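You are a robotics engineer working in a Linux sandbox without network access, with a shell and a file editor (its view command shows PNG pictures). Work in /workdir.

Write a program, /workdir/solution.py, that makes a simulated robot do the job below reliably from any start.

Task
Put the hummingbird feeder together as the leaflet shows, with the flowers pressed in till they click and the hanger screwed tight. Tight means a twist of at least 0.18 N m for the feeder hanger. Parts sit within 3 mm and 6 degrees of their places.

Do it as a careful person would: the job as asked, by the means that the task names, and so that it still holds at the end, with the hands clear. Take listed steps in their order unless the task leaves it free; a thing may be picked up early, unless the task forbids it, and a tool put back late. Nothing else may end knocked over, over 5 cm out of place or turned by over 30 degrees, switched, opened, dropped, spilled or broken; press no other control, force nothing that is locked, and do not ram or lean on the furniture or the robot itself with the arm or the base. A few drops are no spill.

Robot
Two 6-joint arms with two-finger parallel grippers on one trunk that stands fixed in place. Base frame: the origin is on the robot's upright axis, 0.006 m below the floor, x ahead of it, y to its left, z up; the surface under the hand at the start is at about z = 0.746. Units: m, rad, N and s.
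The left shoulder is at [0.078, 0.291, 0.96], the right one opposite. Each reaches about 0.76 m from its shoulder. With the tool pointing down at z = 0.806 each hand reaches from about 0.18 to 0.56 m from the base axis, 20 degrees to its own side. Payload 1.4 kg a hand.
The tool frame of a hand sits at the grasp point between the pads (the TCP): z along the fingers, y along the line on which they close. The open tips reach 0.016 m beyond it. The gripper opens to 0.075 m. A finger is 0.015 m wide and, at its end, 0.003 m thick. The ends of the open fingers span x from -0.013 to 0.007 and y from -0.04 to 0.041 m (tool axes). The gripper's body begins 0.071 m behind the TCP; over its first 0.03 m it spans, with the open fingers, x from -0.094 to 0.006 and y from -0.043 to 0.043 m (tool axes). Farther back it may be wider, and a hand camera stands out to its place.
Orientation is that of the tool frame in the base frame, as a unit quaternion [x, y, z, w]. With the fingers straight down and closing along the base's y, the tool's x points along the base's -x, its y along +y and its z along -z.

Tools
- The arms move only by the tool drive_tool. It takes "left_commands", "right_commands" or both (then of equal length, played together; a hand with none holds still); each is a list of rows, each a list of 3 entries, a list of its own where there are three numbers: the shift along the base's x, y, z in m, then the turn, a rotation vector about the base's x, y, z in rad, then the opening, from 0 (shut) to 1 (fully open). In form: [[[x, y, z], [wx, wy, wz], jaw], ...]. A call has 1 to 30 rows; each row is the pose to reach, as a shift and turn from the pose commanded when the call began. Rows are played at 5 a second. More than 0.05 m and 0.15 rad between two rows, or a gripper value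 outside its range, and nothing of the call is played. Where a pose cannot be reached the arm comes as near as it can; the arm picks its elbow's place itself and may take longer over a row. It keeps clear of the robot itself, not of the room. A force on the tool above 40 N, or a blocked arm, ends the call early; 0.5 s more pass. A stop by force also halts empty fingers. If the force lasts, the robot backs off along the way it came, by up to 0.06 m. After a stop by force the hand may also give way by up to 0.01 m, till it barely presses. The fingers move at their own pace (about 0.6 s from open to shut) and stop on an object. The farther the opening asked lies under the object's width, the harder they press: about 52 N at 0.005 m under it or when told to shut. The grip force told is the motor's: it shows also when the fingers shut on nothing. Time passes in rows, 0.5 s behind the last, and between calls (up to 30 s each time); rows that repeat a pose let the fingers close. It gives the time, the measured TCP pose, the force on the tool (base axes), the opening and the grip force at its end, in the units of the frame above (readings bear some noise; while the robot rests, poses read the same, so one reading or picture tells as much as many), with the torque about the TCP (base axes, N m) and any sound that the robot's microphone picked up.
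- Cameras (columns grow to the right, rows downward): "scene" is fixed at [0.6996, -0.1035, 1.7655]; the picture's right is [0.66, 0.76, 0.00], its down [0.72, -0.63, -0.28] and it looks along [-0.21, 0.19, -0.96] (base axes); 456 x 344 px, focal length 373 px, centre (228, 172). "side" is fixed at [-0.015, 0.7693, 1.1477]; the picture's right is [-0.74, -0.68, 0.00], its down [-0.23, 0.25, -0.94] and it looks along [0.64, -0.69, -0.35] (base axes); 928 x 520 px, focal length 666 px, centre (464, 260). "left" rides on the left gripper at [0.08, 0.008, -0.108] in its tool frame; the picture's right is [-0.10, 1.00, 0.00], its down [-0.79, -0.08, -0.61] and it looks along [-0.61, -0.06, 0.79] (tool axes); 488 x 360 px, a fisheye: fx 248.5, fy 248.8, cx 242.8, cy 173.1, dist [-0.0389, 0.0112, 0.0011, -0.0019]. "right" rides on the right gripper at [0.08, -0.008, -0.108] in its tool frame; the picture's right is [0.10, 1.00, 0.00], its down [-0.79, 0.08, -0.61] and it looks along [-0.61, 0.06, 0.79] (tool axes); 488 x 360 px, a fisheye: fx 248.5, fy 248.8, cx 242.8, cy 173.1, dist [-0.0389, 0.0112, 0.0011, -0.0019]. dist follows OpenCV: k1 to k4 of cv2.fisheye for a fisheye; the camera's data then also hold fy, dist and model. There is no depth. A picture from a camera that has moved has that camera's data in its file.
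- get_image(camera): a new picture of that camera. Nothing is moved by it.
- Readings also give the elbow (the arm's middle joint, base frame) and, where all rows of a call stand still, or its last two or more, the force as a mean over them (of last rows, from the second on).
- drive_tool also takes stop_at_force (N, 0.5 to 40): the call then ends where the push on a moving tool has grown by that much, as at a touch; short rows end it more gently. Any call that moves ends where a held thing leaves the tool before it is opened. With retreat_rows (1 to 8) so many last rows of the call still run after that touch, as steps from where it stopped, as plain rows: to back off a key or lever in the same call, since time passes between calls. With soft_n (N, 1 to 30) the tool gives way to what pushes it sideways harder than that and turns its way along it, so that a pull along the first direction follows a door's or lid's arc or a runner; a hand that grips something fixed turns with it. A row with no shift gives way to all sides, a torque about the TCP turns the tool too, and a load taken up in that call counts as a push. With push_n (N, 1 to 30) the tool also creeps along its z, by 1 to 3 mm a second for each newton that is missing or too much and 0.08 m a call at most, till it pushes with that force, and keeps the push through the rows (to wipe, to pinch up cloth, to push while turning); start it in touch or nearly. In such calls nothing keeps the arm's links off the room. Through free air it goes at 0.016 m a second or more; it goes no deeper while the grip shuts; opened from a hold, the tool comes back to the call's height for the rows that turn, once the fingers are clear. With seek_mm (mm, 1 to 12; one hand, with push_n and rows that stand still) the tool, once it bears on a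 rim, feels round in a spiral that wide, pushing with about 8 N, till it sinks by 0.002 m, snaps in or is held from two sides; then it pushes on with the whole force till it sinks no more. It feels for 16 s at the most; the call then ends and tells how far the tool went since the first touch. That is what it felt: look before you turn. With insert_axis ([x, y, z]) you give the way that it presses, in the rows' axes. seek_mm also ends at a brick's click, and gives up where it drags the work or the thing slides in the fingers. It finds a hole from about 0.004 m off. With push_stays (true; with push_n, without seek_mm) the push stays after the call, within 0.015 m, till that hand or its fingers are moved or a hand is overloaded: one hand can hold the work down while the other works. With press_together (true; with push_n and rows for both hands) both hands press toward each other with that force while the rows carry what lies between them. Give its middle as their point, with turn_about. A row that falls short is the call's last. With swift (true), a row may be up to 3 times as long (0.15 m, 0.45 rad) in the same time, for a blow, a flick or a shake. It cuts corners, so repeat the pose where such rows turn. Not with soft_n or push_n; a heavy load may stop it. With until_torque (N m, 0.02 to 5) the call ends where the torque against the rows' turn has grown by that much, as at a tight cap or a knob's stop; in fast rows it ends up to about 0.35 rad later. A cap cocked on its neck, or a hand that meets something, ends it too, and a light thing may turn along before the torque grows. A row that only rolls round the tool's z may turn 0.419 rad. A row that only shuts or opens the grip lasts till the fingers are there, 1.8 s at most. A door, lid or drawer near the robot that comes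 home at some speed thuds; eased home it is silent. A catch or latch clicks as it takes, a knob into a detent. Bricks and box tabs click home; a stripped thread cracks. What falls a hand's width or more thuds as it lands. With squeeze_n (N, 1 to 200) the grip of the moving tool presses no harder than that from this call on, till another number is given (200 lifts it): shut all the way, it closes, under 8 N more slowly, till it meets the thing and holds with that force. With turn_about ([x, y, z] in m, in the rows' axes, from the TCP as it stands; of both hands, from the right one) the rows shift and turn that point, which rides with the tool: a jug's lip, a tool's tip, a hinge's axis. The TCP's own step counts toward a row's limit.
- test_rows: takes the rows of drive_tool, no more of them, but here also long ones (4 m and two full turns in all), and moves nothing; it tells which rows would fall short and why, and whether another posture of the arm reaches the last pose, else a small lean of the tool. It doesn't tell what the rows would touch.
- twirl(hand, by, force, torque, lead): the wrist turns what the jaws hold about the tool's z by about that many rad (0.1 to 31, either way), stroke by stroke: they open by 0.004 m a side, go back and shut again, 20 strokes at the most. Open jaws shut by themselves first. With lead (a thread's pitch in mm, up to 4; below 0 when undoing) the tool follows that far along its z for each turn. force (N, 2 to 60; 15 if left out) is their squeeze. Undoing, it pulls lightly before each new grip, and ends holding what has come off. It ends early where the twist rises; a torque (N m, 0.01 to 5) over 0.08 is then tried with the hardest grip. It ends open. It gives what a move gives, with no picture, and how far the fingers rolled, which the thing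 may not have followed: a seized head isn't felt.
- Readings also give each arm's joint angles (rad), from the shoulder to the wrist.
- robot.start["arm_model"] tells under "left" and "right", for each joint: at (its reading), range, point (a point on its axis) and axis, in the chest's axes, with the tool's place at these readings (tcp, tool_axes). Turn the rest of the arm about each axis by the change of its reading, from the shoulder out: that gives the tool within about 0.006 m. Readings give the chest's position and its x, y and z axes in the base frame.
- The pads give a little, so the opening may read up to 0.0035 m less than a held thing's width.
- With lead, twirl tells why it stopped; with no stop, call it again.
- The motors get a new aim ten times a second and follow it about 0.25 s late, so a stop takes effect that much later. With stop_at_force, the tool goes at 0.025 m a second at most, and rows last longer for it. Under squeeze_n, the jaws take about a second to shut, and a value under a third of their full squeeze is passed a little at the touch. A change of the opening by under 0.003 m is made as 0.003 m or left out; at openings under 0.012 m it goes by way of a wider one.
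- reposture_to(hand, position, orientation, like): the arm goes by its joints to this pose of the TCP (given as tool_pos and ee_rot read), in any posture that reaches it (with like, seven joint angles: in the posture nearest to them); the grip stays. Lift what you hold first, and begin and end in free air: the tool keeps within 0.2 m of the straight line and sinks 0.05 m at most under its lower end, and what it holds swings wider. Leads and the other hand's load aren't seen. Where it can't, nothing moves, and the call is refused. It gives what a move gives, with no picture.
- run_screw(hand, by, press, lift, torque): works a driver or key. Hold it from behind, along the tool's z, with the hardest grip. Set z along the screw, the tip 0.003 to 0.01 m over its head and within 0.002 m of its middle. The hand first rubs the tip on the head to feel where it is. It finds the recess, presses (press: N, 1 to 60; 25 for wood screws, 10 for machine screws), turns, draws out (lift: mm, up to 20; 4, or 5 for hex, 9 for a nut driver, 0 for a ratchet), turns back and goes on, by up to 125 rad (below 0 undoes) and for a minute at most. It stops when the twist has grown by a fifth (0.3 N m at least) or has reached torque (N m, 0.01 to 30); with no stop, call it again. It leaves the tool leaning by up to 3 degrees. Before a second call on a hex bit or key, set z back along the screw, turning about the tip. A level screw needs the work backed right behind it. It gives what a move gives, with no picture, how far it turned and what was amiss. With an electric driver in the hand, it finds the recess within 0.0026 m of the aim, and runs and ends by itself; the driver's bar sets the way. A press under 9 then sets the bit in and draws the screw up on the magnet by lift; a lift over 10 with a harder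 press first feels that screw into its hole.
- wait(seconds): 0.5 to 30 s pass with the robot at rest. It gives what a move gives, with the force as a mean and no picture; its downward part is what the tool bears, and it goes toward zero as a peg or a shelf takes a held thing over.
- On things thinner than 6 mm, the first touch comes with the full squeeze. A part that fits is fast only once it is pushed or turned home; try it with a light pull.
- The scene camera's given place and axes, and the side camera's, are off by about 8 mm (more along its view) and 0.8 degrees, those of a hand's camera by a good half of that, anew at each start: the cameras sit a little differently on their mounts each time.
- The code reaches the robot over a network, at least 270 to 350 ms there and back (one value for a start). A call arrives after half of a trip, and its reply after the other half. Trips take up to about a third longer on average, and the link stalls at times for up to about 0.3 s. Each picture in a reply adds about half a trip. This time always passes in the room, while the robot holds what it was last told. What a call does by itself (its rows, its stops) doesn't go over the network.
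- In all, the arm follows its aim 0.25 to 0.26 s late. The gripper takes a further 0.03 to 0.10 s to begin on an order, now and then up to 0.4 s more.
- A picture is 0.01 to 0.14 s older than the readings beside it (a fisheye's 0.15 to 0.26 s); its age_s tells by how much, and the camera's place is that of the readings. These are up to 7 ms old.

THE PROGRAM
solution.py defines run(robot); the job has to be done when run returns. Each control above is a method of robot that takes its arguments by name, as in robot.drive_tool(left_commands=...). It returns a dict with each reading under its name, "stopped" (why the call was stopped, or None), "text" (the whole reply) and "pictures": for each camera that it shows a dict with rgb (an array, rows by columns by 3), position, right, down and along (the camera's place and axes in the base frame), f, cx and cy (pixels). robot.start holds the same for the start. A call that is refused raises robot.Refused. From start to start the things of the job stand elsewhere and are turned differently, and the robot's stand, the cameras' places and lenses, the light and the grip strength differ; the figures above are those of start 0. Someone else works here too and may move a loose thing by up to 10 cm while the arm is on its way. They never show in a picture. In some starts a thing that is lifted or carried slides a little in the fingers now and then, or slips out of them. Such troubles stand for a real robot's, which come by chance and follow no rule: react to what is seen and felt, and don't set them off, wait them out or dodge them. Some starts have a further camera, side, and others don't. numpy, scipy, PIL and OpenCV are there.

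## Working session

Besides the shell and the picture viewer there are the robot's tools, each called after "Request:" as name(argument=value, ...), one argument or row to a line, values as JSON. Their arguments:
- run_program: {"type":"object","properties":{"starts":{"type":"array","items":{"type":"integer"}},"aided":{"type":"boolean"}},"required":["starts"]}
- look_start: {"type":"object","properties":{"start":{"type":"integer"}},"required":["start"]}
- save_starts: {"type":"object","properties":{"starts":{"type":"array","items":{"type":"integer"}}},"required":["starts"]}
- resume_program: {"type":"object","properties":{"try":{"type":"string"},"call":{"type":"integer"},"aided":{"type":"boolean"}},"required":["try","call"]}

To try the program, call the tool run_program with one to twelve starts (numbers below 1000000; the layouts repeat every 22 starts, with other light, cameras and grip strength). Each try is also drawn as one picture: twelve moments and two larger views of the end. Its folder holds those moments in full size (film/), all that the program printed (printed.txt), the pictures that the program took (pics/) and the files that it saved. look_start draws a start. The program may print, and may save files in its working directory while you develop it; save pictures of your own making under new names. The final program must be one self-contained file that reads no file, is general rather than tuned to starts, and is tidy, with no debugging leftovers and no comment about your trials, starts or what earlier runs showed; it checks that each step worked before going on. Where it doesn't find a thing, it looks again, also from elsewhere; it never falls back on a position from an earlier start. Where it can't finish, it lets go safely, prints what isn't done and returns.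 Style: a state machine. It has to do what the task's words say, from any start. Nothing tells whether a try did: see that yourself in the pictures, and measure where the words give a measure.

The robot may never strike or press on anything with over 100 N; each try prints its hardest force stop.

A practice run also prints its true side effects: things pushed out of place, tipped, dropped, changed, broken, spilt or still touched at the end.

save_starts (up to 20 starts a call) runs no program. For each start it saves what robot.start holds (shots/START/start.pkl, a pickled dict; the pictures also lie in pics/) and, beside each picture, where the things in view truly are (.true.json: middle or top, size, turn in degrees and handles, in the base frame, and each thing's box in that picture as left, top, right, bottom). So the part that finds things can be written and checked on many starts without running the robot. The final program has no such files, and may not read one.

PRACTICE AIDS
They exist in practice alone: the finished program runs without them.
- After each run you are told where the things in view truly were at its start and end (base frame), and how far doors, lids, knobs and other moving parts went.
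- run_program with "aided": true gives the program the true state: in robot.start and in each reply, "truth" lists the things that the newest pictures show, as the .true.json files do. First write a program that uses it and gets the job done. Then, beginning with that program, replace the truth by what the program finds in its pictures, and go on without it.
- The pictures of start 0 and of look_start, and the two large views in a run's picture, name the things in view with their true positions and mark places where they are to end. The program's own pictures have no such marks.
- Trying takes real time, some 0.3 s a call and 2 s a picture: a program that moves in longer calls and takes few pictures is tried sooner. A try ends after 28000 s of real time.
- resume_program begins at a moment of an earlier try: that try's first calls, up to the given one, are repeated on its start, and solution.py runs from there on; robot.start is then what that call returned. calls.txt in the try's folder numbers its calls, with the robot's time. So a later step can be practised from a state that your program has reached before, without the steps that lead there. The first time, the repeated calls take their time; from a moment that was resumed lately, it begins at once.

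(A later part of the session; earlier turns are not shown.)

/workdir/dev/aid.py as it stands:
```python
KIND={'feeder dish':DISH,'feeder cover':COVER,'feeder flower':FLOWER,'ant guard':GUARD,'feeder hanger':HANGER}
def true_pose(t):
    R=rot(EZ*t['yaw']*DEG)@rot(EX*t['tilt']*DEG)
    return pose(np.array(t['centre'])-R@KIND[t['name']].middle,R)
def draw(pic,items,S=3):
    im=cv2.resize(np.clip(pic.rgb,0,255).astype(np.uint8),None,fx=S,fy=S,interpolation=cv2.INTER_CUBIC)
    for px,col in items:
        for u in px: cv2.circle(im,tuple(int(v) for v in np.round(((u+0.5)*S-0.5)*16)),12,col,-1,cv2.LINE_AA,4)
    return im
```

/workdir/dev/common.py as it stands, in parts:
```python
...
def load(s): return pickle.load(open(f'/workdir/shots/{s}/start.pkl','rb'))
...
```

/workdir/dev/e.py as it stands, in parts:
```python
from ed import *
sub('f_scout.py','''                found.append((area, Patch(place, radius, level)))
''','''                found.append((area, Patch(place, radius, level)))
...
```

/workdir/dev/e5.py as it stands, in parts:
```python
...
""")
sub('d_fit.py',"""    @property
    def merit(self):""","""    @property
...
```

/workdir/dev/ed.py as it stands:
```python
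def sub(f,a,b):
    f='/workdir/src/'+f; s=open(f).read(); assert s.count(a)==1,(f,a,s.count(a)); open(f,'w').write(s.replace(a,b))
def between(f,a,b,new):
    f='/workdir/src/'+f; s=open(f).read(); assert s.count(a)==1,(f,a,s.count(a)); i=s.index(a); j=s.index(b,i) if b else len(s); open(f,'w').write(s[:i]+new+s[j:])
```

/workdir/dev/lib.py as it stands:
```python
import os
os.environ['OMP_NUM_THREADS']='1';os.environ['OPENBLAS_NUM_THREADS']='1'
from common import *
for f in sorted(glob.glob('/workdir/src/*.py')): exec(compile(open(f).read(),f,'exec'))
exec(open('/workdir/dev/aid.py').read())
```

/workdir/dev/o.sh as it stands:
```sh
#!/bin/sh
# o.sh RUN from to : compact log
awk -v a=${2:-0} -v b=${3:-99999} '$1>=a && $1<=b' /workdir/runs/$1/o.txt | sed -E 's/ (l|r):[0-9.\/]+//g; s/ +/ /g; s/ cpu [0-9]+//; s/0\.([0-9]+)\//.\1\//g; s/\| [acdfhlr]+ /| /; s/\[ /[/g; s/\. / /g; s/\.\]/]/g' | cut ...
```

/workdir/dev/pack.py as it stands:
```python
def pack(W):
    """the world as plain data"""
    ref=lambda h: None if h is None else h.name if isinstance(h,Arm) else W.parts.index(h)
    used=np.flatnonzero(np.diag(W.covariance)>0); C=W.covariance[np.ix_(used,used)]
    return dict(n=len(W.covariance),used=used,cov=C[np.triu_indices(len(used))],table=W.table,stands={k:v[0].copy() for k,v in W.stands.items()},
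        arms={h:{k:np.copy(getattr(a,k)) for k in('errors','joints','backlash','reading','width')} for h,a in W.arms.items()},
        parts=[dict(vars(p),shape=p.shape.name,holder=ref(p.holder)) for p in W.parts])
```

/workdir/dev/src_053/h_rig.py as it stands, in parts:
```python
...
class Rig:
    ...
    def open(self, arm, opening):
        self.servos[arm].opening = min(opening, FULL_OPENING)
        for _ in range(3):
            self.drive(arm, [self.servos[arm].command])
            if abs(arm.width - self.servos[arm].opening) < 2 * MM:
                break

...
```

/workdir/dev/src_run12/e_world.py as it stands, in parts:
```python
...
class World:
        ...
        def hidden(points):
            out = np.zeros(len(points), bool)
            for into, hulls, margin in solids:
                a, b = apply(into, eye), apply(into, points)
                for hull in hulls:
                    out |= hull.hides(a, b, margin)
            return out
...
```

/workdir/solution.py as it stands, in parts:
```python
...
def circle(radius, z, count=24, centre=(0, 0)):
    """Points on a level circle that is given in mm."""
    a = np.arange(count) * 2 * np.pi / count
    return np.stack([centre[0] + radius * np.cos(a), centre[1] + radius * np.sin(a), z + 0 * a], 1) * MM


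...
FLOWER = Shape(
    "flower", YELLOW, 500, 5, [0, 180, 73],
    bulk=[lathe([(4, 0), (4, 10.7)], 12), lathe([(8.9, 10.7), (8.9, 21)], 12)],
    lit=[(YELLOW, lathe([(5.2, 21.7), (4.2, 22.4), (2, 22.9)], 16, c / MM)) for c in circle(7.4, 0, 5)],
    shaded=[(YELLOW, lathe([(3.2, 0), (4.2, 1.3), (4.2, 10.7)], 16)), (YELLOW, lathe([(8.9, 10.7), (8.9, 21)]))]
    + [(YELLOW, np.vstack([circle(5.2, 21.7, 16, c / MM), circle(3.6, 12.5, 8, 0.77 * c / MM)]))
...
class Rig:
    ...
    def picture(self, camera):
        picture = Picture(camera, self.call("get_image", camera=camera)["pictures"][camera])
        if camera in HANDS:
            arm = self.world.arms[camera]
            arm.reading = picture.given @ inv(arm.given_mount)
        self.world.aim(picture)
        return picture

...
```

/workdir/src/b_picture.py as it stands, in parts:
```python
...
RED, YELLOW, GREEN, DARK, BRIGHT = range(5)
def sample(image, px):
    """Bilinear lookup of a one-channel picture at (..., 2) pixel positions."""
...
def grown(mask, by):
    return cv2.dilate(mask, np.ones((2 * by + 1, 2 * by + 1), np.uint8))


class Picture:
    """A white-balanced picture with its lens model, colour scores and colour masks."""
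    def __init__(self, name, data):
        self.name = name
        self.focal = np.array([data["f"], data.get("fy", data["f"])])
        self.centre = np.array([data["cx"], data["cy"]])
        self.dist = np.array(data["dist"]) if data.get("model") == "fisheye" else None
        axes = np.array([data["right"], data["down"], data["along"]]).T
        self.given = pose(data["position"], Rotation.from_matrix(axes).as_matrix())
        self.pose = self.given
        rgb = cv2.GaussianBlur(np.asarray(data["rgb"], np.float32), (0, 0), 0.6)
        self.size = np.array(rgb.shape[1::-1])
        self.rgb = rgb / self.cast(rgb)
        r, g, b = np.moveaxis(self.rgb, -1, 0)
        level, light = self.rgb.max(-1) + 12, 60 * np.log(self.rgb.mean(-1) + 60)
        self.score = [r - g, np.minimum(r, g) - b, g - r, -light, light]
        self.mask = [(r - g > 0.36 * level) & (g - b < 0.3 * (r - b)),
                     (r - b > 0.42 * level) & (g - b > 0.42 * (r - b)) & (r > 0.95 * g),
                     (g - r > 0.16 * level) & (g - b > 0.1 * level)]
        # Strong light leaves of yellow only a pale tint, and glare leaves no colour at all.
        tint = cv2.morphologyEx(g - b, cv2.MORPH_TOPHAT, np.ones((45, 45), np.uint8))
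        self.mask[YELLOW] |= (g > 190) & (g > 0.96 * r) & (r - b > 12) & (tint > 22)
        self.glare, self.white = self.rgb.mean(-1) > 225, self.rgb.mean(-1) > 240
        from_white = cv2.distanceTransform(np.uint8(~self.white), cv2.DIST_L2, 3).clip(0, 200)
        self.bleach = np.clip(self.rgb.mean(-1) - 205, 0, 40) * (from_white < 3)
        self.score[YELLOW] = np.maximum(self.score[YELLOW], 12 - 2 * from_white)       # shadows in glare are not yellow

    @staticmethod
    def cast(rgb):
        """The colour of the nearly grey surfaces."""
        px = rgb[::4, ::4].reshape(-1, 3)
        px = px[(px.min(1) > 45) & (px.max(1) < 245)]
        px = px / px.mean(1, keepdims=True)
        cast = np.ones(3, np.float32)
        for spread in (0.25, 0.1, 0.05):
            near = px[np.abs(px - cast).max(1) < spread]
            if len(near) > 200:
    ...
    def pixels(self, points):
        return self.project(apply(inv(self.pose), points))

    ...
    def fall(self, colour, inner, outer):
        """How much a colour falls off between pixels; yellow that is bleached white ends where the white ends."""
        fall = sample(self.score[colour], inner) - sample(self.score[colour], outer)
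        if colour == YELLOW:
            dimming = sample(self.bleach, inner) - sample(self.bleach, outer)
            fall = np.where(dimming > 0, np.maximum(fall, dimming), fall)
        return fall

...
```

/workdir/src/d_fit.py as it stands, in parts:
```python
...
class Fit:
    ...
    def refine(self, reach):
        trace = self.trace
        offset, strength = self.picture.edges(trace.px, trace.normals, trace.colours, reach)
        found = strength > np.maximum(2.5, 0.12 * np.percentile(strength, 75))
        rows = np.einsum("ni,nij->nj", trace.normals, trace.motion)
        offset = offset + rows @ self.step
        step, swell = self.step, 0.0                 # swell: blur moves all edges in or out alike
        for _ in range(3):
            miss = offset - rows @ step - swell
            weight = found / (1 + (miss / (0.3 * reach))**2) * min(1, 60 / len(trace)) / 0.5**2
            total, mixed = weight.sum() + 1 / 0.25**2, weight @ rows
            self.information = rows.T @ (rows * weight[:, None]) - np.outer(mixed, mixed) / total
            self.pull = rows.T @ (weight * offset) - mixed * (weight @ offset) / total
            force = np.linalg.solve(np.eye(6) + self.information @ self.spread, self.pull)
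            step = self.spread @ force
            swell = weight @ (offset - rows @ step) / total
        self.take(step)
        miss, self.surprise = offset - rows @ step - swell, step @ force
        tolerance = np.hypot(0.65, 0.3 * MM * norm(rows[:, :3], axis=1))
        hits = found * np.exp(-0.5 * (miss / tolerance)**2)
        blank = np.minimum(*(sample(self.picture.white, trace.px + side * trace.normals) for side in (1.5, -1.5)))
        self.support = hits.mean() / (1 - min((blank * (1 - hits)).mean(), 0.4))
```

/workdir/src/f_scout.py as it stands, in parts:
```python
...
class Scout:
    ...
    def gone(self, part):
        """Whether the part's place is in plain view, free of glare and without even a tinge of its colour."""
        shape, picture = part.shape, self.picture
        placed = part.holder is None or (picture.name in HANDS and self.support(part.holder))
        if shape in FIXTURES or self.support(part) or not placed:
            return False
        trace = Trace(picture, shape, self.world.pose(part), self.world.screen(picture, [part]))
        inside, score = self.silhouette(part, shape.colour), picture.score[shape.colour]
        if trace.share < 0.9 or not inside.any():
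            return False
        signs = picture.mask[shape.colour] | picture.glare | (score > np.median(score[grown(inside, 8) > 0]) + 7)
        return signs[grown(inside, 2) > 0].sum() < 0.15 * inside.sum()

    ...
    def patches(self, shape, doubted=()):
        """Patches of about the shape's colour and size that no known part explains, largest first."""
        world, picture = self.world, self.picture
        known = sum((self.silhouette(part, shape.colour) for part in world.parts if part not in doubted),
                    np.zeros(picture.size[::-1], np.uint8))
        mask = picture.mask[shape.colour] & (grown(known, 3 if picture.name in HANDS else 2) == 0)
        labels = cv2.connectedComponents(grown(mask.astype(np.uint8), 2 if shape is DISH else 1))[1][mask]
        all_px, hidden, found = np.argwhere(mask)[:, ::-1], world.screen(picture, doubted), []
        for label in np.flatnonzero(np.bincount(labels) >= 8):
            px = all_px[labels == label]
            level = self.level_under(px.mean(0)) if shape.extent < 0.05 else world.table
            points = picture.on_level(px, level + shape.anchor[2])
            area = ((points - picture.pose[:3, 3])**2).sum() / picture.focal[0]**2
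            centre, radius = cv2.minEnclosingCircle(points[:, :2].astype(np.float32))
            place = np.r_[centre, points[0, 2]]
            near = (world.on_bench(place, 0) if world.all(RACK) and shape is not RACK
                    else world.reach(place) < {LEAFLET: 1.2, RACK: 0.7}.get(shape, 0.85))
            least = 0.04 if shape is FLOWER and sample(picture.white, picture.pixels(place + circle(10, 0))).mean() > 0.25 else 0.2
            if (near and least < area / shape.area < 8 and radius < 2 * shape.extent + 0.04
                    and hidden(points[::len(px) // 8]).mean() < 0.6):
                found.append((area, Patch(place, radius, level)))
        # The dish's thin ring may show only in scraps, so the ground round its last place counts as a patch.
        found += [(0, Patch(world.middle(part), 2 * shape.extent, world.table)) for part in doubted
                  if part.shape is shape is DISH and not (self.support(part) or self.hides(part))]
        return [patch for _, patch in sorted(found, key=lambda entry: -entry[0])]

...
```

View /workdir/dev/a.png

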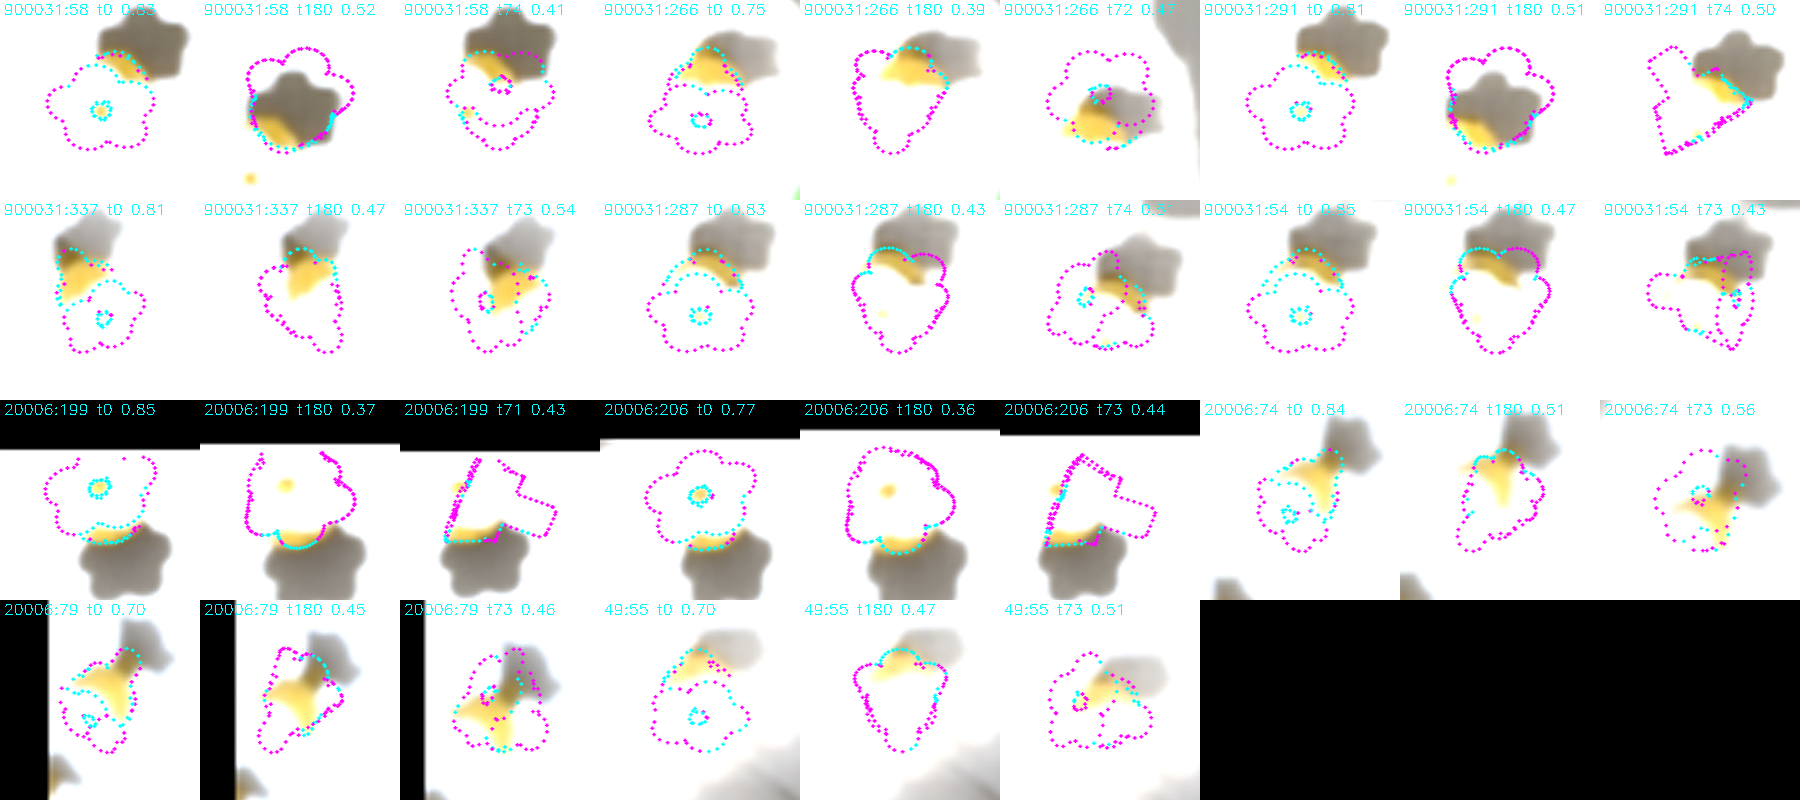

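```bash
cd /workdir/dev && (python3 t51.py n > n1.txt &); time python3 t51.py g; tail -30 n1.txt
```

```text
042_start6047 {'Gok': 2, 'Nok': 2, 'false': 0} 52:73 54:75
044_start7019 {'Gok': 2, 'false': 0, 'Nok': 1} 35:0 356:53
051_start113 {'Gok': 11, 'Nok': 12, 'Nmiss': 1, 'false': 0, 'Gmiss': 1} 25:86 31:85 38:85 42:86 63:83 65:81 67:72 269:57 273:86 280:84 301:86 303:-
051_start20006 {'Nok': 20, 'Gmiss': 9, 'false': 0, 'Gok': 61} 25:- 27:83 27:77 36:82 36:76 38:85 38:84 38:82 40:83 40:83 40:73 61:77 61:80 61:76 65:66 74:54 79:77 83:- 161:82 161:77 163:79 163:62 167:81 167:70 171:80 171:71 197:- 197:- 197:- 199:- 199:87 199:76 202:60 202:- 202:76 206:82 206:67 281:75 281:85 283:78 283:75 288:83 288:84 291:84 291:83 293:78 293:81 295:60 299:86 371:77 392:82 394:77 396:77 399:82 403:82 405:83 416:76 418:78 420:81 427:- 436:82 438:78 440:84 447:81 456:86 477:84 498:80 500:76 502:- 521:73
051_start20019 {'Nok': 26, 'Gok': 18, 'false': 0, 'Gmiss': 3} 26:81 32:65 39:77 49:66 51:- 68:- 70:78 137:84 139:82 142:58 150:83 160:83 174:80 176:81 179:65 188:81 197:79 200:86 202:- 204:86 208:87
051_start49 {'Gok': 13, 'false': 0, 'Nok': 12, 'Gmiss': 1} 14:55 25:- 31:86 33:83 35:86 52:88 55:68 71:90 73:83 75:86 79:86 116:57 118:72 257:68
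051_start7019 {'Gok': 1, 'false': 0} 53:68
051_start900031 {'Nok': 12, 'Gok': 15, 'false': 0} 26:70 33:87 54:0 58:83 62:84 62:80 264:76 266:74 287:78 291:81 295:82 312:81 329:79 333:64 337:84
{'Gok': 123, 'Nok': 85, 'Nmiss': 1, 'Gmiss': 14}
041_start6007 {'false': 0, 'Nok': 11} 
041_start6010 {'false': 1, 'Nok': 4} 90:Ff73/55
041_start6011 {'false': 0, 'Nok': 5, 'Nmiss': 1} 
041_start6013 {'Nok': 8, 'false': 0, 'Nmiss': 1} 
041_start6021 {'false': 0, 'Nok': 8, 'Nmiss': 1} 
041_start6026 {'false': 0, 'Nok': 10} 
042_start6028 {'Nok': 8, 'false': 0} 
042_start6030 {'false': 0, 'Nok': 4, 'Nmiss': 3} 
042_start6032 {'false': 0, 'Nok': 6} 
042_start6036 {'false': 0, 'Nok': 2} 
042_start6038 {'false': 0, 'Nok': 10} 
042_start6039 {'false': 0, 'Nok': 9} 
042_start6041 {'false': 0, 'Nok': 6, 'Nmiss': 1} 
042_start6044 {'false': 0, 'Nok': 1} 
042_start6045 {'Nok': 11, 'false': 0, 'Nmiss': 3} 
042_start6046 {'false': 0, 'Nok': 10} 
042_start6047 {'Nok': 4, 'false': 0, 'Nmiss': 1} 
042_start6048 {'Nok': 11, 'false': 1} 30:Ff73/58
051_start113 {'Nok': 9, 'false': 0, 'Nmiss': 1, 'Gok': 1} 65:81
051_start20006 {'false': 0, 'Nok': 1, 'Gok': 2} 283:78 283:75
051_start20012 {'false': 0, 'Nmiss': 1, 'Nok': 9} 
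real	7m57.892s
user	7m49.229s
sys	0m1.134s
```

```bash
cd /workdir/dev; cat > t53.py <<'E'
from lib import *
out=[]
for d in sorted(glob.glob('/workdir/shots/*')):
    s=pickle.load(open(d+'/start.pkl','rb'))
    for c,p in s['pictures'].items():
        if c=='side': continue
        P=Picture(c,p); m=P.rgb.mean(-1); top=np.percentile(m,99.8); share=(m>top-3).mean()
        if share>.015 and top>200: out.append((round(float(top)),c[0],os.path.basename(d),round(share,2)))
print(len(out)); print(sorted(out)[:40]); print(np.histogram([o[0] for o in out],range(200,271,5)))
E
python3 t53.py; cat t45.py; tail -6 n1.txt
```

```text
60
[(212, 'l', '20006', np.float64(0.02)), (246, 's', '20031', np.float64(0.02)), (246, 's', '5025', np.float64(0.02)), (246, 's', '900023', np.float64(0.02)), (248, 's', '62', np.float64(0.03)), (252, 's', '5016', np.float64(0.02)), (252, 's', '900038', np.float64(0.02)), (254, 'r', '20019', np.float64(0.04)), (254, 'r', '63', np.float64(0.02)), (254, 's', '77', np.float64(0.02)), (255, 'l', '119', np.float64(0.02)), (255, 'l', '20012', np.float64(0.03)), (255, 'l', '5027', np.float64(0.02)), (255, 'r', '127', np.float64(0.02)), (255, 'r', '20006', np.float64(0.02)), (255, 'r', '20012', np.float64(0.05)), (255, 'r', '21', np.float64(0.04)), (255, 'r', '35', np.float64(0.04)), (255, 'r', '5020', np.float64(0.03)), (255, 'r', '5027', np.float64(0.02)), (255, 's', '103', np.float64(0.02)), (255, 's', '106', np.float64(0.02)), (255, 's', '119', np.float64(0.02)), (255, 's', '20008', np.float64(0.03)), (255, 's', '20012', np.float64(0.03)), (255, 's', '20016', np.float64(0.02)), (255, 's', '23', np.float64(0.02)), (255, 's', '28', np.float64(0.03)), (255, 's', '35', np.float64(0.04)), (255, 's', '36', np.float64(0.02)), (255, 's', '47', np.float64(0.02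)), (255, 's', '6', np.float64(0.03)), (255, 's', '63', np.float64(0.02)), (255, 's', '73', np.float64(0.02)), (255, 's', '900020', np.float64(0.02)), (255, 's', '98', np.float64(0.05)), (256, 'l', '127', np.float64(0.02)), (256, 'l', '20024', np.float64(0.02)), (256, 'l', '49', np.float64(0.06)), (256, 'r', '113', np.float64(0.02))]
(array([ 0,  0,  1,  0,  0,  0,  0,  0,  0,  4,  5, 50,  0,  0]), array([200, 205, 210, 215, 220, 225, 230, 235, 240, 245, 250, 255, 260, 265, 270]))
from lib import *
import sys
rng=np.random.default_rng(0)
rows=[]
def measures(P,col,c,ax):
    inside=np.zeros(P.size[::-1],np.uint8); cv2.ellipse(inside,tuple(int(v) for v in c),tuple(int(v) for v in ax),0,0,360,1,-1)
    near=grown(inside,2)>0; n=max(inside.sum(),1)
    sc=P.score[col]; base=np.median(sc[grown(inside,8)>0]) if near.any() else 0
    return P.mask[col][near].sum()/n,(P.mask[col]|P.glare)[near].sum()/n,[(P.mask[col]|P.glare|(sc>base+k))[near].sum()/n for k in (6,8,12)]
for s in sorted(int(d) for d in os.listdir('/workdir/shots')):
    st=load(s); P=Picture('scene',st['pictures']['scene'])
    for t in json.load(open(glob.glob(f'/workdir/shots/{s}/pics/*scene.true.json')[0]))['things']:
        col={'feeder flower':YELLOW,'ant guard':GREEN}.get(t['name'])
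        if col is None or 'box' not in t: continue
        l,tp,r,b=t['box']; c=np.array([l+r,tp+b])/2; ax=np.array([r-l,b-tp])/2
        a=measures(P,col,c,ax); o=measures(P,col,c+unit(rng.normal(size=2))*26,ax)
        rows.append((col,s,a[0],a[1],*a[2],o[0],o[1],*o[2]))
R=np.array(rows)
for col in (YELLOW,GREEN):
    Q=R[R[:,0]==col]; print(col,len(Q),'false gone',(Q[:,2:7]<.15).sum(0),'true gone',(Q[:,7:]<.15).sum(0))
    for k in range(2,7): print('  ',k,Q[Q[:,k]<.15,1].astype(int))
042_start6047 {'Nok': 4, 'false': 0, 'Nmiss': 1} 
042_start6048 {'Nok': 11, 'false': 1} 30:Ff73/58
051_start113 {'Nok': 9, 'false': 0, 'Nmiss': 1, 'Gok': 1} 65:81
051_start20006 {'false': 0, 'Nok': 1, 'Gok': 2} 283:78 283:75
051_start20012 {'false': 0, 'Nmiss': 1, 'Nok': 9} 
051_start20019 {'Nok': 4, 'false': 0, 'Gok': 3} 32:65 139:82 176:81
```

```bash
cd /workdir/dev && python3 - <<'E'
from ed import *
between('b_picture.py',"        self.glare, self.white =","    @staticmethod\n    def cast",'''        self.glare = self.rgb.mean(-1) > 240
        from_glare = cv2.distanceTransform(np.uint8(~self.glare), cv2.DIST_L2, 3).clip(0, 200)
        self.bleach = np.clip(self.rgb.mean(-1) - 205, 0, 40) * (from_glare < 3)
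        self.score[YELLOW] = np.maximum(self.score[YELLOW], 12 - 2 * from_glare)     # or a shadow passes for yellow

''')
sub('b_picture.py',"yellow that is bleached white ends where the white ends","bleached yellow ends where the glare ends")
between('d_fit.py',"        blank = np.minimum(","\n\n",'''        blank = np.minimum(*(sample(self.picture.glare, trace.px + side * trace.normals) for side in (1.5, -1.5)))
        self.support = hits.mean() / (1 - min((blank * (1 - hits)).mean(), 0.4))     # no edge can show in glare''')
between('f_scout.py',"            least = 0.04","                    and hidden(points",'''            bleached = shape is FLOWER and sample(picture.glare, picture.pixels(place + circle(10, 0))).mean() > 0.25
            if (near and (0.04 if bleached else 0.2) < area / shape.area < 8 and radius < 2 * shape.extent + 0.04
''')
sub('f_scout.py',"""        signs = picture.mask[shape.colour] | picture.glare | (score > np.median(score[grown(inside, 8) > 0]) + 7)
""","""        tinge = score > np.median(score[grown(inside, 8) > 0]) + 7
        signs = picture.mask[shape.colour] | tinge | (picture.bleach > 20)
""")
E
tail -8 ../src/d_fit.py; grep -n "white" ../src/*.py; ./mk.sh; awk 'length>120' ../solution.py; python3 unused.py; ./mk.sh trace.py; tail -5 n1.txt
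```

```text
        self.take(step)
        miss, self.surprise = offset - rows @ step - swell, step @ force
        tolerance = np.hypot(0.65, 0.3 * MM * norm(rows[:, :3], axis=1))
        hits = found * np.exp(-0.5 * (miss / tolerance)**2)
        blank = np.minimum(*(sample(self.picture.glare, trace.px + side * trace.normals) for side in (1.5, -1.5)))
        self.support = hits.mean() / (1 - min((blank * (1 - hits)).mean(), 0.4))     # no edge can show in glare


../src/b_picture.py:22:    """A white-balanced picture with its lens model, colour scores and colour masks."""
arg outline focal
def __len__ 590
local learn error 924
local learn error 925
042_start6048 {'Nok': 11, 'false': 1} 30:Ff73/58
051_start113 {'Nok': 9, 'false': 0, 'Nmiss': 1, 'Gok': 1} 65:81
051_start20006 {'false': 0, 'Nok': 1, 'Gok': 2} 283:78 283:75
051_start20012 {'false': 0, 'Nmiss': 1, 'Nok': 9} 
051_start20019 {'Nok': 4, 'false': 0, 'Gok': 3} 32:65 139:82 176:81
```

Request:
run_program(
  starts=[20006,900031,49,113,20019,7019],
  aided=true,
)

```text
start 20006: the program ran to its end; ended at 885 s after 468 calls; force stops 0; side effects: none; picture: runs/053_start20006/film.png
truly, at the start (base frame, m): feeder dish middle [0.469, -0.039, 0.778], turned 60.0 degrees; feeder cover middle [0.534, 0.217, 0.753], turned -106.0 degrees; ant guard middle [0.52, -0.228, 0.746], turned -26.0 degrees; feeder flower middle [0.452, -0.383, 0.749], turned -19.0 degrees; feeder flower middle [0.577, -0.358, 0.749], turned -104.0 degrees; feeder flower middle [0.603, -0.233, 0.749], turned 158.0 degrees; feeder flower middle [0.686, -0.284, 0.749], turned -123.0 degrees; feeder flower middle [0.692, -0.177, 0.749], turned -32.0 degrees; feeder hanger middle [0.554, -0.428, 0.747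], turned 169.0 degrees
truly, at the end (base frame, m): feeder dish middle [0.333, 0.005, 0.778], turned 20.0 degrees; feeder cover middle [0.333, 0.005, 0.776], turned -159.0 degrees; ant guard middle [0.333, 0.005, 0.8], turned -25.0 degrees; feeder flower middle [0.377, -0.007, 0.773], turned 89.0 degrees; feeder flower middle [0.291, -0.011, 0.773], turned -87.0 degrees; feeder flower middle [0.358, 0.043, 0.773], turned 175.0 degrees; feeder flower middle [0.335, -0.04, 0.773], turned -77.0 degrees; feeder flower middle [0.305, 0.04, 0.773], turned -14.0 degrees; feeder hanger middle [0.333, 0.005, 0.845], turned 165.0 degrees
set_down: stopped in row 6 (right hand): the held thing left the tool; the commanded pose is now the measured one
The feeder is put together.

start 900031: the program ran to its end; ended at 773 s after 407 calls; force stops 0; side effects: none; picture: runs/053_start900031/film.png
truly, at the start (base frame, m): feeder dish middle [0.486, 0.085, 0.772], turned -35.0 degrees; feeder cover middle [0.387, 0.342, 0.747], turned 4.0 degrees; ant guard middle [0.596, -0.156, 0.74], turned -139.0 degrees; feeder flower middle [0.379, -0.096, 0.743], turned 47.0 degrees; feeder flower middle [0.607, -0.233, 0.743], turned -19.0 degrees; feeder flower middle [0.38, -0.403, 0.743], turned -6.0 degrees; feeder flower middle [0.282, -0.193, 0.743], turned -132.0 degrees; feeder flower middle [0.536, -0.289, 0.743], turned 36.0 degrees; feeder hanger middle [0.5, -0.12, 0.741], turned -167.0 degrees
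truly, at the end (base frame, m): feeder dish middle [0.333, 0.054, 0.772], turned -76.0 degrees; feeder cover middle [0.333, 0.054, 0.77], turned -58.0 degrees; ant guard middle [0.333, 0.054, 0.794], turned -136.0 degrees; feeder flower middle [0.357, 0.016, 0.766], turned 22.0 degrees; feeder flower middle [0.292, 0.071, 0.766], turned 104.0 degrees; feeder flower middle [0.377, 0.065, 0.766], turned 29.0 degrees; feeder flower middle [0.304, 0.02, 0.766], turned 173.0 degrees; feeder flower middle [0.336, 0.099, 0.766], turned 84.0 degrees; feeder hanger middle [0.333, 0.054, 0.838], turned -81.0 degrees
The feeder is put together.

start 49: the program ran to its end; ended at 789 s after 400 calls; force stops 0; side effects: none; picture: runs/053_start49/film.png
truly, at the start (base frame, m): feeder dish middle [0.54, 0.209, 0.776], turned 91.0 degrees; feeder cover middle [0.536, 0.422, 0.751], turned 70.0 degrees; ant guard middle [0.51, -0.017, 0.744], turned -32.0 degrees; feeder flower middle [0.291, 0.061, 0.747], turned -15.0 degrees; feeder flower middle [0.515, 0.057, 0.747], turned -159.0 degrees; feeder flower middle [0.471, -0.207, 0.747], turned 160.0 degrees; feeder flower middle [0.361, 0.158, 0.747], turned 158.0 degrees; feeder flower middle [0.372, -0.144, 0.747], turned 105.0 degrees; feeder hanger middle [0.378, -0.253, 0.745], turned -38.0 degrees
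truly, at the end (base frame, m): feeder dish middle [0.34, 0.301, 0.776], turned 74.0 degrees; feeder cover middle [0.34, 0.301, 0.774], turned 17.0 degrees; ant guard middle [0.34, 0.302, 0.798], turned -34.0 degrees; feeder flower middle [0.366, 0.265, 0.77], turned 9.0 degrees; feeder flower middle [0.341, 0.346, 0.77], turned 167.0 degrees; feeder flower middle [0.313, 0.265, 0.77], turned -142.0 degrees; feeder flower middle [0.383, 0.315, 0.77], turned 171.0 degrees; feeder flower middle [0.297, 0.316, 0.77], turned 131.0 degrees; feeder hanger middle [0.34, 0.301, 0.842], turned 119.0 degrees
The feeder is put together.

start 113: the program ran to its end; ended at 905 s after 447 calls; force stops 0; side effects: none; picture: runs/053_start113/film.png
truly, at the start (base frame, m): feeder dish middle [0.613, 0.114, 0.777], turned -156.0 degrees; feeder cover middle [0.552, 0.355, 0.752], turned 151.0 degrees; ant guard middle [0.456, -0.103, 0.745], turned -103.0 degrees; feeder flower middle [0.576, -0.043, 0.748], turned 48.0 degrees; feeder flower middle [0.469, -0.222, 0.748], turned -140.0 degrees; feeder flower middle [0.403, 0.128, 0.748], turned 46.0 degrees; feeder flower middle [0.371, 0.061, 0.748], turned -66.0 degrees; feeder flower middle [0.453, 0.062, 0.748], turned -76.0 degrees; feeder hanger middle [0.664, -0.259, 0.746], turned -120.0 degrees
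truly, at the end (base frame, m): feeder dish middle [0.301, -0.087, 0.777], turned 129.0 degrees; feeder cover middle [0.301, -0.087, 0.775], turned 57.0 degrees; ant guard middle [0.301, -0.087, 0.799], turned -118.0 degrees; feeder flower middle [0.259, -0.103, 0.772], turned 47.0 degrees; feeder flower middle [0.326, -0.049, 0.772], turned -139.0 degrees; feeder flower middle [0.273, -0.052, 0.772], turned -15.0 degrees; feeder flower middle [0.344, -0.099, 0.772], turned -103.0 degrees; feeder flower middle [0.303, -0.132, 0.772], turned -150.0 degrees; feeder hanger middle [0.301, -0.087, 0.844], turned 26.0 degrees
The feeder is put together.

start 20019: the program ran to its end; ended at 813 s after 431 calls; force stops 0; side effects: none; picture: runs/053_start20019/film.png
truly, at the start (base frame, m): feeder dish middle [0.468, 0.117, 0.782], turned -115.0 degrees; feeder cover middle [0.599, 0.413, 0.757], turned 0.0 degrees; ant guard middle [0.637, 0.166, 0.749], turned 71.0 degrees; feeder flower middle [0.482, -0.19, 0.753], turned -94.0 degrees; feeder flower middle [0.304, 0.077, 0.753], turned -52.0 degrees; feeder flower middle [0.657, 0.086, 0.753], turned -156.0 degrees; feeder flower middle [0.515, -0.079, 0.753], turned -4.0 degrees; feeder flower middle [0.36, -0.209, 0.753], turned -129.0 degrees; feeder hanger middle [0.476, -0.313, 0.751], turned -120.0 degrees
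truly, at the end (base frame, m): feeder dish middle [0.297, -0.078, 0.782], turned -166.0 degrees; feeder cover middle [0.298, -0.079, 0.78], turned -94.0 degrees; ant guard middle [0.298, -0.079, 0.803], turned 5.0 degrees; feeder flower middle [0.254, -0.089, 0.776], turned -60.0 degrees; feeder flower middle [0.34, -0.096, 0.776], turned -88.0 degrees; feeder flower middle [0.274, -0.04, 0.776], turned 128.0 degrees; feeder flower middle [0.295, -0.123, 0.776], turned 18.0 degrees; feeder flower middle [0.327, -0.044, 0.776], turned -121.0 degrees; feeder hanger middle [0.297, -0.078, 0.848], turned 24.0 degrees
The feeder is put together.

start 7019: the program ran to its end; ended at 1380 s after 656 calls; force stops 0; side effects: none; picture: runs/053_start7019/film.png
truly, at the start (base frame, m): feeder dish middle [0.477, 0.077, 0.78], turned -88.0 degrees; feeder cover middle [0.49, 0.303, 0.755], turned -60.0 degrees; ant guard middle [0.425, -0.314, 0.747], turned -163.0 degrees; feeder flower middle [0.697, -0.206, 0.751], turned -32.0 degrees; feeder flower middle [0.57, -0.054, 0.751], turned -128.0 degrees; feeder flower middle [0.645, -0.03, 0.751], turned 26.0 degrees; feeder flower middle [0.65, -0.097, 0.751], turned 143.0 degrees; feeder flower middle [0.384, -0.239, 0.751], turned -129.0 degrees; feeder hanger middle [0.405, -0.104, 0.748], turned -45.0 degrees
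truly, at the end (base frame, m): feeder dish middle [0.329, 0.039, 0.78], turned -138.0 degrees; feeder cover middle [0.328, 0.038, 0.778], turned -126.0 degrees; ant guard middle [0.328, 0.038, 0.801], turned -134.0 degrees; feeder flower middle [0.371, 0.052, 0.774], turned -2.0 degrees; feeder flower middle [0.302, 0.002, 0.774], turned -139.0 degrees; feeder flower middle [0.286, 0.052, 0.774], turned 41.0 degrees; feeder flower middle [0.328, 0.083, 0.774], turned -172.0 degrees; feeder flower middle [0.355, 0.002, 0.774], turned -77.0 degrees; feeder hanger middle [0.329, 0.039, 0.846], turned -23.0 degrees
insert: the feeder is not where it was
approach: the flower is not where it was
insert: the flower does not go in
insert: the flower does not go in
The feeder is put together.
```

```bash
cd /workdir/dev; grep -n -i "not where\|does not go\|!!" ../runs/053_start7019/o.txt | cut -c1-150; ./o.sh 053_start7019 | grep "==" | awk '{printf "%s:%s%s ", $1,$3,($4=="t"?"":"-"substr($4,1,1))}'; echo; tail -5 n1.txt
```

```text
69:73 !! SETBACK insert the feeder is not where it was
126:130 !! SETBACK approach the flower is not where it was
190:207 !! SETBACK insert the flower does not go in
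250:287 !! SETBACK insert the flower does not go in
0:SURVEY 27:SEARCH 29:SEARCH 35:SEARCH 35:CHOOSE 36:APPROACH-d 39:GRASP-d 47:CARRY-d 47:SET_DOWN-d 55:CHOOSE-d 56:APPROACH-c 58:GRASP-c 70:CARRY-c 70:INSERT-c 73:RECOVER-c 75:SET_DOWN-c 83:CHOOSE-c 84:APPROACH-d 86:GRASP-d 94:CARRY-d 94:SET_DOWN-d 102:CHOOSE-d 103:APPROACH-c 105:GRASP-c 113:CARRY-c 113:INSERT-c 125:VERIFY-c 126:CHOOSE-c 127:APPROACH-f 130:RECOVER-f 134:SEARCH-f 134:CHOOSE-f 135:APPROACH-f 137:GRASP-f 145:CARRY-f 145:INSERT-f 147:CARRY-f 147:INSERT-f 207:RECOVER-f 210:SET_DOWN-f 218:CHOOSE-f 219:APPROACH-f 222:GRASP-f 230:CARRY-f 230:INSERT-f 287:RECOVER-f 290:SET_DOWN-f 298:CHOOSE-f 299:APPROACH-f 301:GRASP-f 309:CARRY-f 309:INSERT-f 321:VERIFY-f 322:PRESS-f 330:CHOOSE-f 331:APPROACH-f 334:GRASP-f 342:CARRY-f 342:INSERT-f 355:VERIFY-f 356:PRESS-f 365:CHOOSE-f 366:APPROACH-f 368:GRASP-f 376:CARRY-f 376:INSERT-f 392:VERIFY-f 393:PRESS-f 403:CHOOSE-f 404:APPROACH-f 406:GRASP-f 414:CARRY-f 414:INSERT-f 425:VERIFY-f 426:PRESS-f 438:CHOOSE-f 439:APPROACH-f 441:APPROACH-f 443:GRASP-f 451:CARRY-f 451:INSERT-f 465:VERIFY-f 466:PRESS-f 474:CHOOSE-f 475:APPROACH-a 477:GRASP-a 485:CARRY-a 485:INSERT-a 498:VERIFY-a 499:CHOOSE-a 500:APPROACH-h 502:GRASP-h 510:SET_DOWN-h 518:CHOOSE-h 519:APPROACH-h 521:GRASP-h 529:CARRY-h 529:SET_DOWN-h 537:CHOOSE-h 538:APPROACH-h 540:GRASP-h 548:CARRY-h 548:INSERT-h 564:SCREW-h 572:SCREW-h 585:SCREW-h 596:SCREW-h 610:SCREW-h 624:SCREW-h 638:SCREW-h 650:CHOOSE-h 650:CHECK-h 
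051_start29 {'Nok': 12, 'false': 1, 'Nmiss': 1} 117:Ff73/63
051_start49 {'false': 0, 'Gok': 3, 'Nok': 3, 'Nmiss': 1} 33:83 55:68 75:86
051_start7019 {'false': 1, 'Nmiss': 5, 'Nok': 8, 'Gok': 1} 31:Ff73/60 53:68
051_start900031 {'false': 0, 'Gok': 3, 'Nok': 4} 62:84 62:80 264:76
{'Nok': 178, 'false': 4, 'Nmiss': 20, 'Gok': 13}
```

View /workdir/runs/053_start7019/film.png

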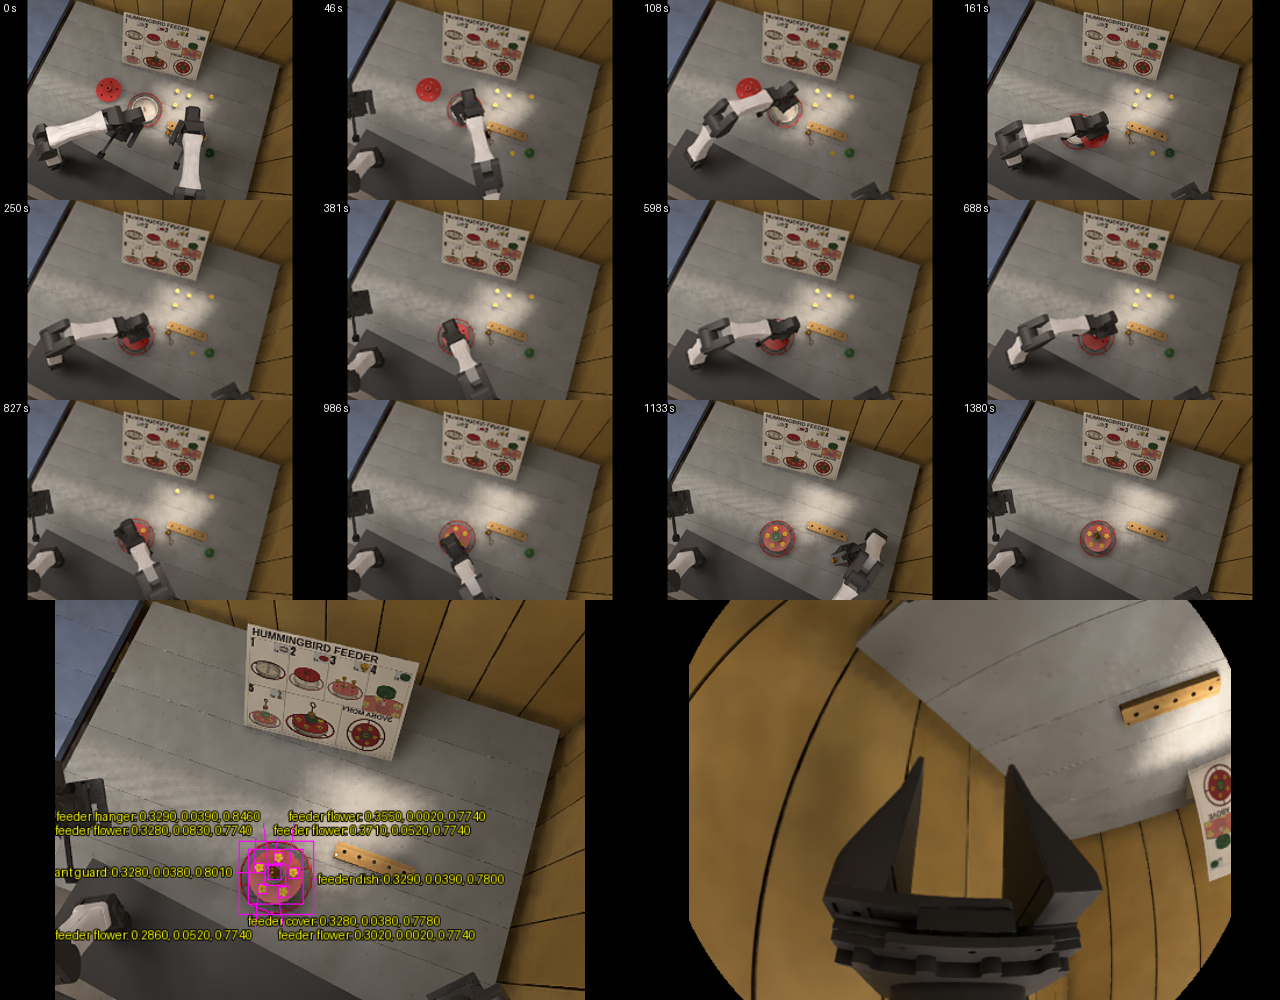

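```bash
cd /workdir/dev && ./o.sh 053_start7019 120 166; ./o.sh 053_start7019 230 245;  ./o.sh 053_start7019 287 330; python3 snap.py 053_start7019 126:c 147:cf 150:cf 152:cf 155:cf
```

```text
121 push 0 dev [-0.2 0.1 0.2] F [0 -1 -1] M 0.0
122 push 0 dev [-0.5 -0.7 0.1] F [-0 1 0] M -0.02
123 push 0 dev [0.2 -0.6 0.7] F [-1 0 1] M 0.02
125 == VERIFY cover t 250
126 look l77 d79 C84 r73 h74 | [330 50 775] t0 e[-2 -1 -3] T0
126 == CHOOSE cover t 250
127 scout scene l78 r82 d95 C91 a97 | miss [330 50 774] t0 e[-2 -1 -4] T0
127 == APPROACH flower t 250
130 adopt? flower 0.71 [648 -98 749] 0
130 adopt? flower 0.69 [697 -208 748] 0
130 scout right l72 f89 F24! f66 f55 f71 | miss [666 -105 744] t82 e[16 -8 -7] T0
130 removed flower [675 -113 742]
130 !! SETBACK approach the flower is not where it was
130 pinch flower r [664 -103 748] y18 p40 t0 r0 g20 c1.5
130 == RECOVER flower t 264
131 push 0 dev [-0.4 0.4 -0.4] F [-1 -0 0] M 0.0
134 adopt? flower 0.64 [697 -208 748] 0
134 adopt? flower 0.62 [649 -28 745] 73
134 scout right l84 f51 f46! f63 f61 | miss -
134 == SEARCH flower t 277
134 known a[423 -316 745] t0 e[-2 -2 -2] T0; f[382 -240 748] t0 e[-2 -1 -3] T0; h[402 -105 746] t102 e[-3 -1 -2] T102; f[568 -55 748] t0 e[-2 -1 -3] T0; f[649 -28 745] t73 e[4 2 -6] T0; f[69
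134 == CHOOSE flower t 277
135 scout scene l79 r78 d96 c94 a95 | miss -
135 == APPROACH flower t 277
137 scout right r65 d82 c84 a71 F79 h73 | miss [383 -240 749] t0 e[-1 -1 -2] T0
137 pick flower r [382 -240 758] y15 p20 t-0 r0 g20 c0.1
137 == GRASP flower t 289
139 look r72 d84 c94 a73 F83 h79 | [382 -240 749] t0 e[-2 -1 -2] T0
141 look r65 d84 c93 a66 F80 h79 | [382 -240 749] t0 e[-2 -1 -2] T0
143 shut [21.9] 57.7
145 look r70 d84 c92 a76 F67 h72 | [380 -240 777] t2 e[-2 -1 -2] T1
145 == CARRY flower t 303
145 goal r [323 6 785] y45 p20 t-0 r0 g20 c0.1 INSERT
145 == INSERT flower t 303
147 scout right l71 d78 r71 c39! F65 h70 f47! f53 | miss [322 4 807] t1 e[-2 -1 -3] T1
147 == CARRY flower t 308
147 goal r [297 19 785] y60 p20 t-0 r0 g20 c0.1 INSERT
147 == INSERT flower t 308
149 adopt? hanger 0.63 [403 -105 746] 102
149 scout right l74 d79 r79 c40! F66 h65 f47! | miss [296 20 809] t2 e[-2 -1 -2] T1
151 look l75 d77 c45! F69 h62 f45! f29! | [297 19 788] t0 e[-2 -1 -2] T2
153 look l72 d78 c45! F68 h68 f45! f27! | [297 19 788] t0 e[-2 -1 -2] T2
155 push 0 dev [-0.2 -0.3 4.2] F [-0 -0 4] M 0.01
156 push 2 dev [-0.4 -0.3 1.4] F [1 0 2] M 0.02
157 push 2 dev [-0.3 0.1 1.5] F [0 0 3] M 0.03
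158 push 2 dev [-0.6 0.6 1.7] F [0 -0 5] M 0.0
159 push 2 dev [-0.9 0.5 1.4] F [0 -1 4] M 0.03
160 push 2 dev [-0.9 0.0 1.7] F [1 1 6] M 0.01
161 push 2 dev [-0.5 -1.5 1.5] F [-0 -0 7] M 0.02
164 look l72 d77 c50 F70 h67 f50 f37! | [297 18 788] t1 e[-2 -2 -2] T2
166 look l75 d77 c49 F64 h63 f48 f27! | [294 21 787] t0 e[-2 -1 -2] T2
230 look d91 r81 F74 h76 f68 | [279 -118 777] t1 e[-2 -1 -2] T0
230 == CARRY flower t 520
230 goal l [355 14 785] y-30 p20 t0 r0 g20 c0.1 INSERT
230 == INSERT flower t 520
232 scout left d88 l68 c40! r92 F77 a86 h76 | miss [356 14 807] t1 e[-3 -1 -1] T1
234 look d86 l69 c39! F77 a87 h92 | [355 14 788] t0 e[-2 -1 -2] T0
236 look d86 l69 c39! F78 a90 h90 | [354 15 787] t0 e[-3 -1 -2] T1
238 push 0 dev [0.6 -1.1 4.8] F [-0 1 4] M -0.06
239 push 2 dev [1.4 0.5 1.9] F [0 0 2] M 0.03
240 push 2 dev [2.1 -0.6 2.2] F [1 0 4] M 0.02
241 push 2 dev [1.6 -1.5 2.6] F [2 0 2] M -0.01
242 push 2 dev [-0.4 -0.9 2.5] F [2 -0 4] M 0.01
243 push 2 dev [-0.4 -0.9 2.5] F [0 -0 6] M -0.01
244 push 2 dev [-0.1 -2.5 2.4] F [1 -1 3] M -0.01
287 !! SETBACK insert the flower does not go in
287 == RECOVER flower t 633
288 push 0 dev [-0.5 -0.2 0.4] F [-0 0 -0] M -0.03
290 scout scene l78 r82 d97 a96 | miss [355 14 811] t1 e[-2 -0 -4] T2
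290 == SET_DOWN flower t 637
292 scout left d77 c82 r87 F78 h80 f52 | miss [442 199 778] t2 e[-1 -2 -3] T1
293 push 0 dev [0.4 -0.3 0.6] F [-1 0 0] M 0.0
294 push 0 dev [0.2 -0.6 0.7] F [0 1 0] M 0.01
295 push 0 dev [0.1 -0.4 0.2] F [-1 -1 0] M -0.01
298 scout left d78 c84 r75 F90 a93 h83 f67 | miss [440 199 748] t0 e[-2 -0 -3] T0
298 == CHOOSE flower t 652
299 scout scene l78 r82 d97 c93 a94 | miss [440 199 748] t0 e[-2 -0 -3] T0
299 == APPROACH flower t 652
301 scout left d82 c84 r77 F87 a87 h84 f69 | miss [440 199 748] t0 e[-2 -0 -3] T0
301 pick flower l [440 199 758] y-15 p20 t0 r0 g20 c0.1
301 == GRASP flower t 656
303 look d75 c84 r95 F83 h77 f67 | [440 199 748] t0 e[-2 -0 -3] T0
305 look d73 c85 r94 F89 h72 f60 | [440 199 748] t0 e[-2 -0 -3] T0
307 shut [21.9] 58.5
309 look d77 c84 r83 F79 h78 f69 | [440 200 779] t2 e[-2 -0 -1] T2
309 == CARRY flower t 670
309 goal l [370 29 785] y-45 p20 t0 r0 g20 c0.1 INSERT
309 == INSERT flower t 670
311 scout left l79 d87 c84 F74 a91 h85 f23! | miss [370 28 808] t1 e[-2 -1 -2] T1
313 look d86 l81 c86 F78 a77 h88 f26! | [370 29 788] t1 e[-2 -1 -2] T1
316 look d82 l80 c86 F77 a86 h86 f28! | [371 31 787] t0 e[-2 -0 -2] T1
318 push 0 dev [0.1 -0.3 0.8] F [0 -1 -0] M 0.01
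319 push 0 dev [-0.4 0.1 -0.5] F [-0 1 1] M -0.02
321 == VERIFY flower t 690
322 look l77 d82 c84 r84 F88 h70 f2! | [371 29 773] t0 e[-2 -1 -2] T0
322 == PRESS flower t 690
325 push 0 dev [0.6 0.0 1.1] F [0 -0 0] M -0.01
326 push 7 dev [-0.2 0.3 -1.2] F [-1 0 6] M 0.01 snap
327 push 0 dev [0.3 -0.3 -0.3] F [0 0 2] M 0.01 snap
330 look l78 d90 c92 r78 F89 h72 | [370 29 772] t1 e[-3 -1 -2] T0
330 == CHOOSE flower t 704Traceback (most recent call last):
  File "/workdir/dev/snap.py", line 37, in <module>
    n,k=a.split(':'); J,P=restore(sys.argv[1],int(n))
                          ~~~~~~~^^^^^^^^^^^^^^^^^^^^
  File "/workdir/dev/snap.py", line 16, in restore
    S,L=snaps(run); s=S[n]; J=Job(type('R',(),dict(start=L[0][2]))); W=J.world; k=len(s['used'])
                      ~^^^
KeyError: 150
```

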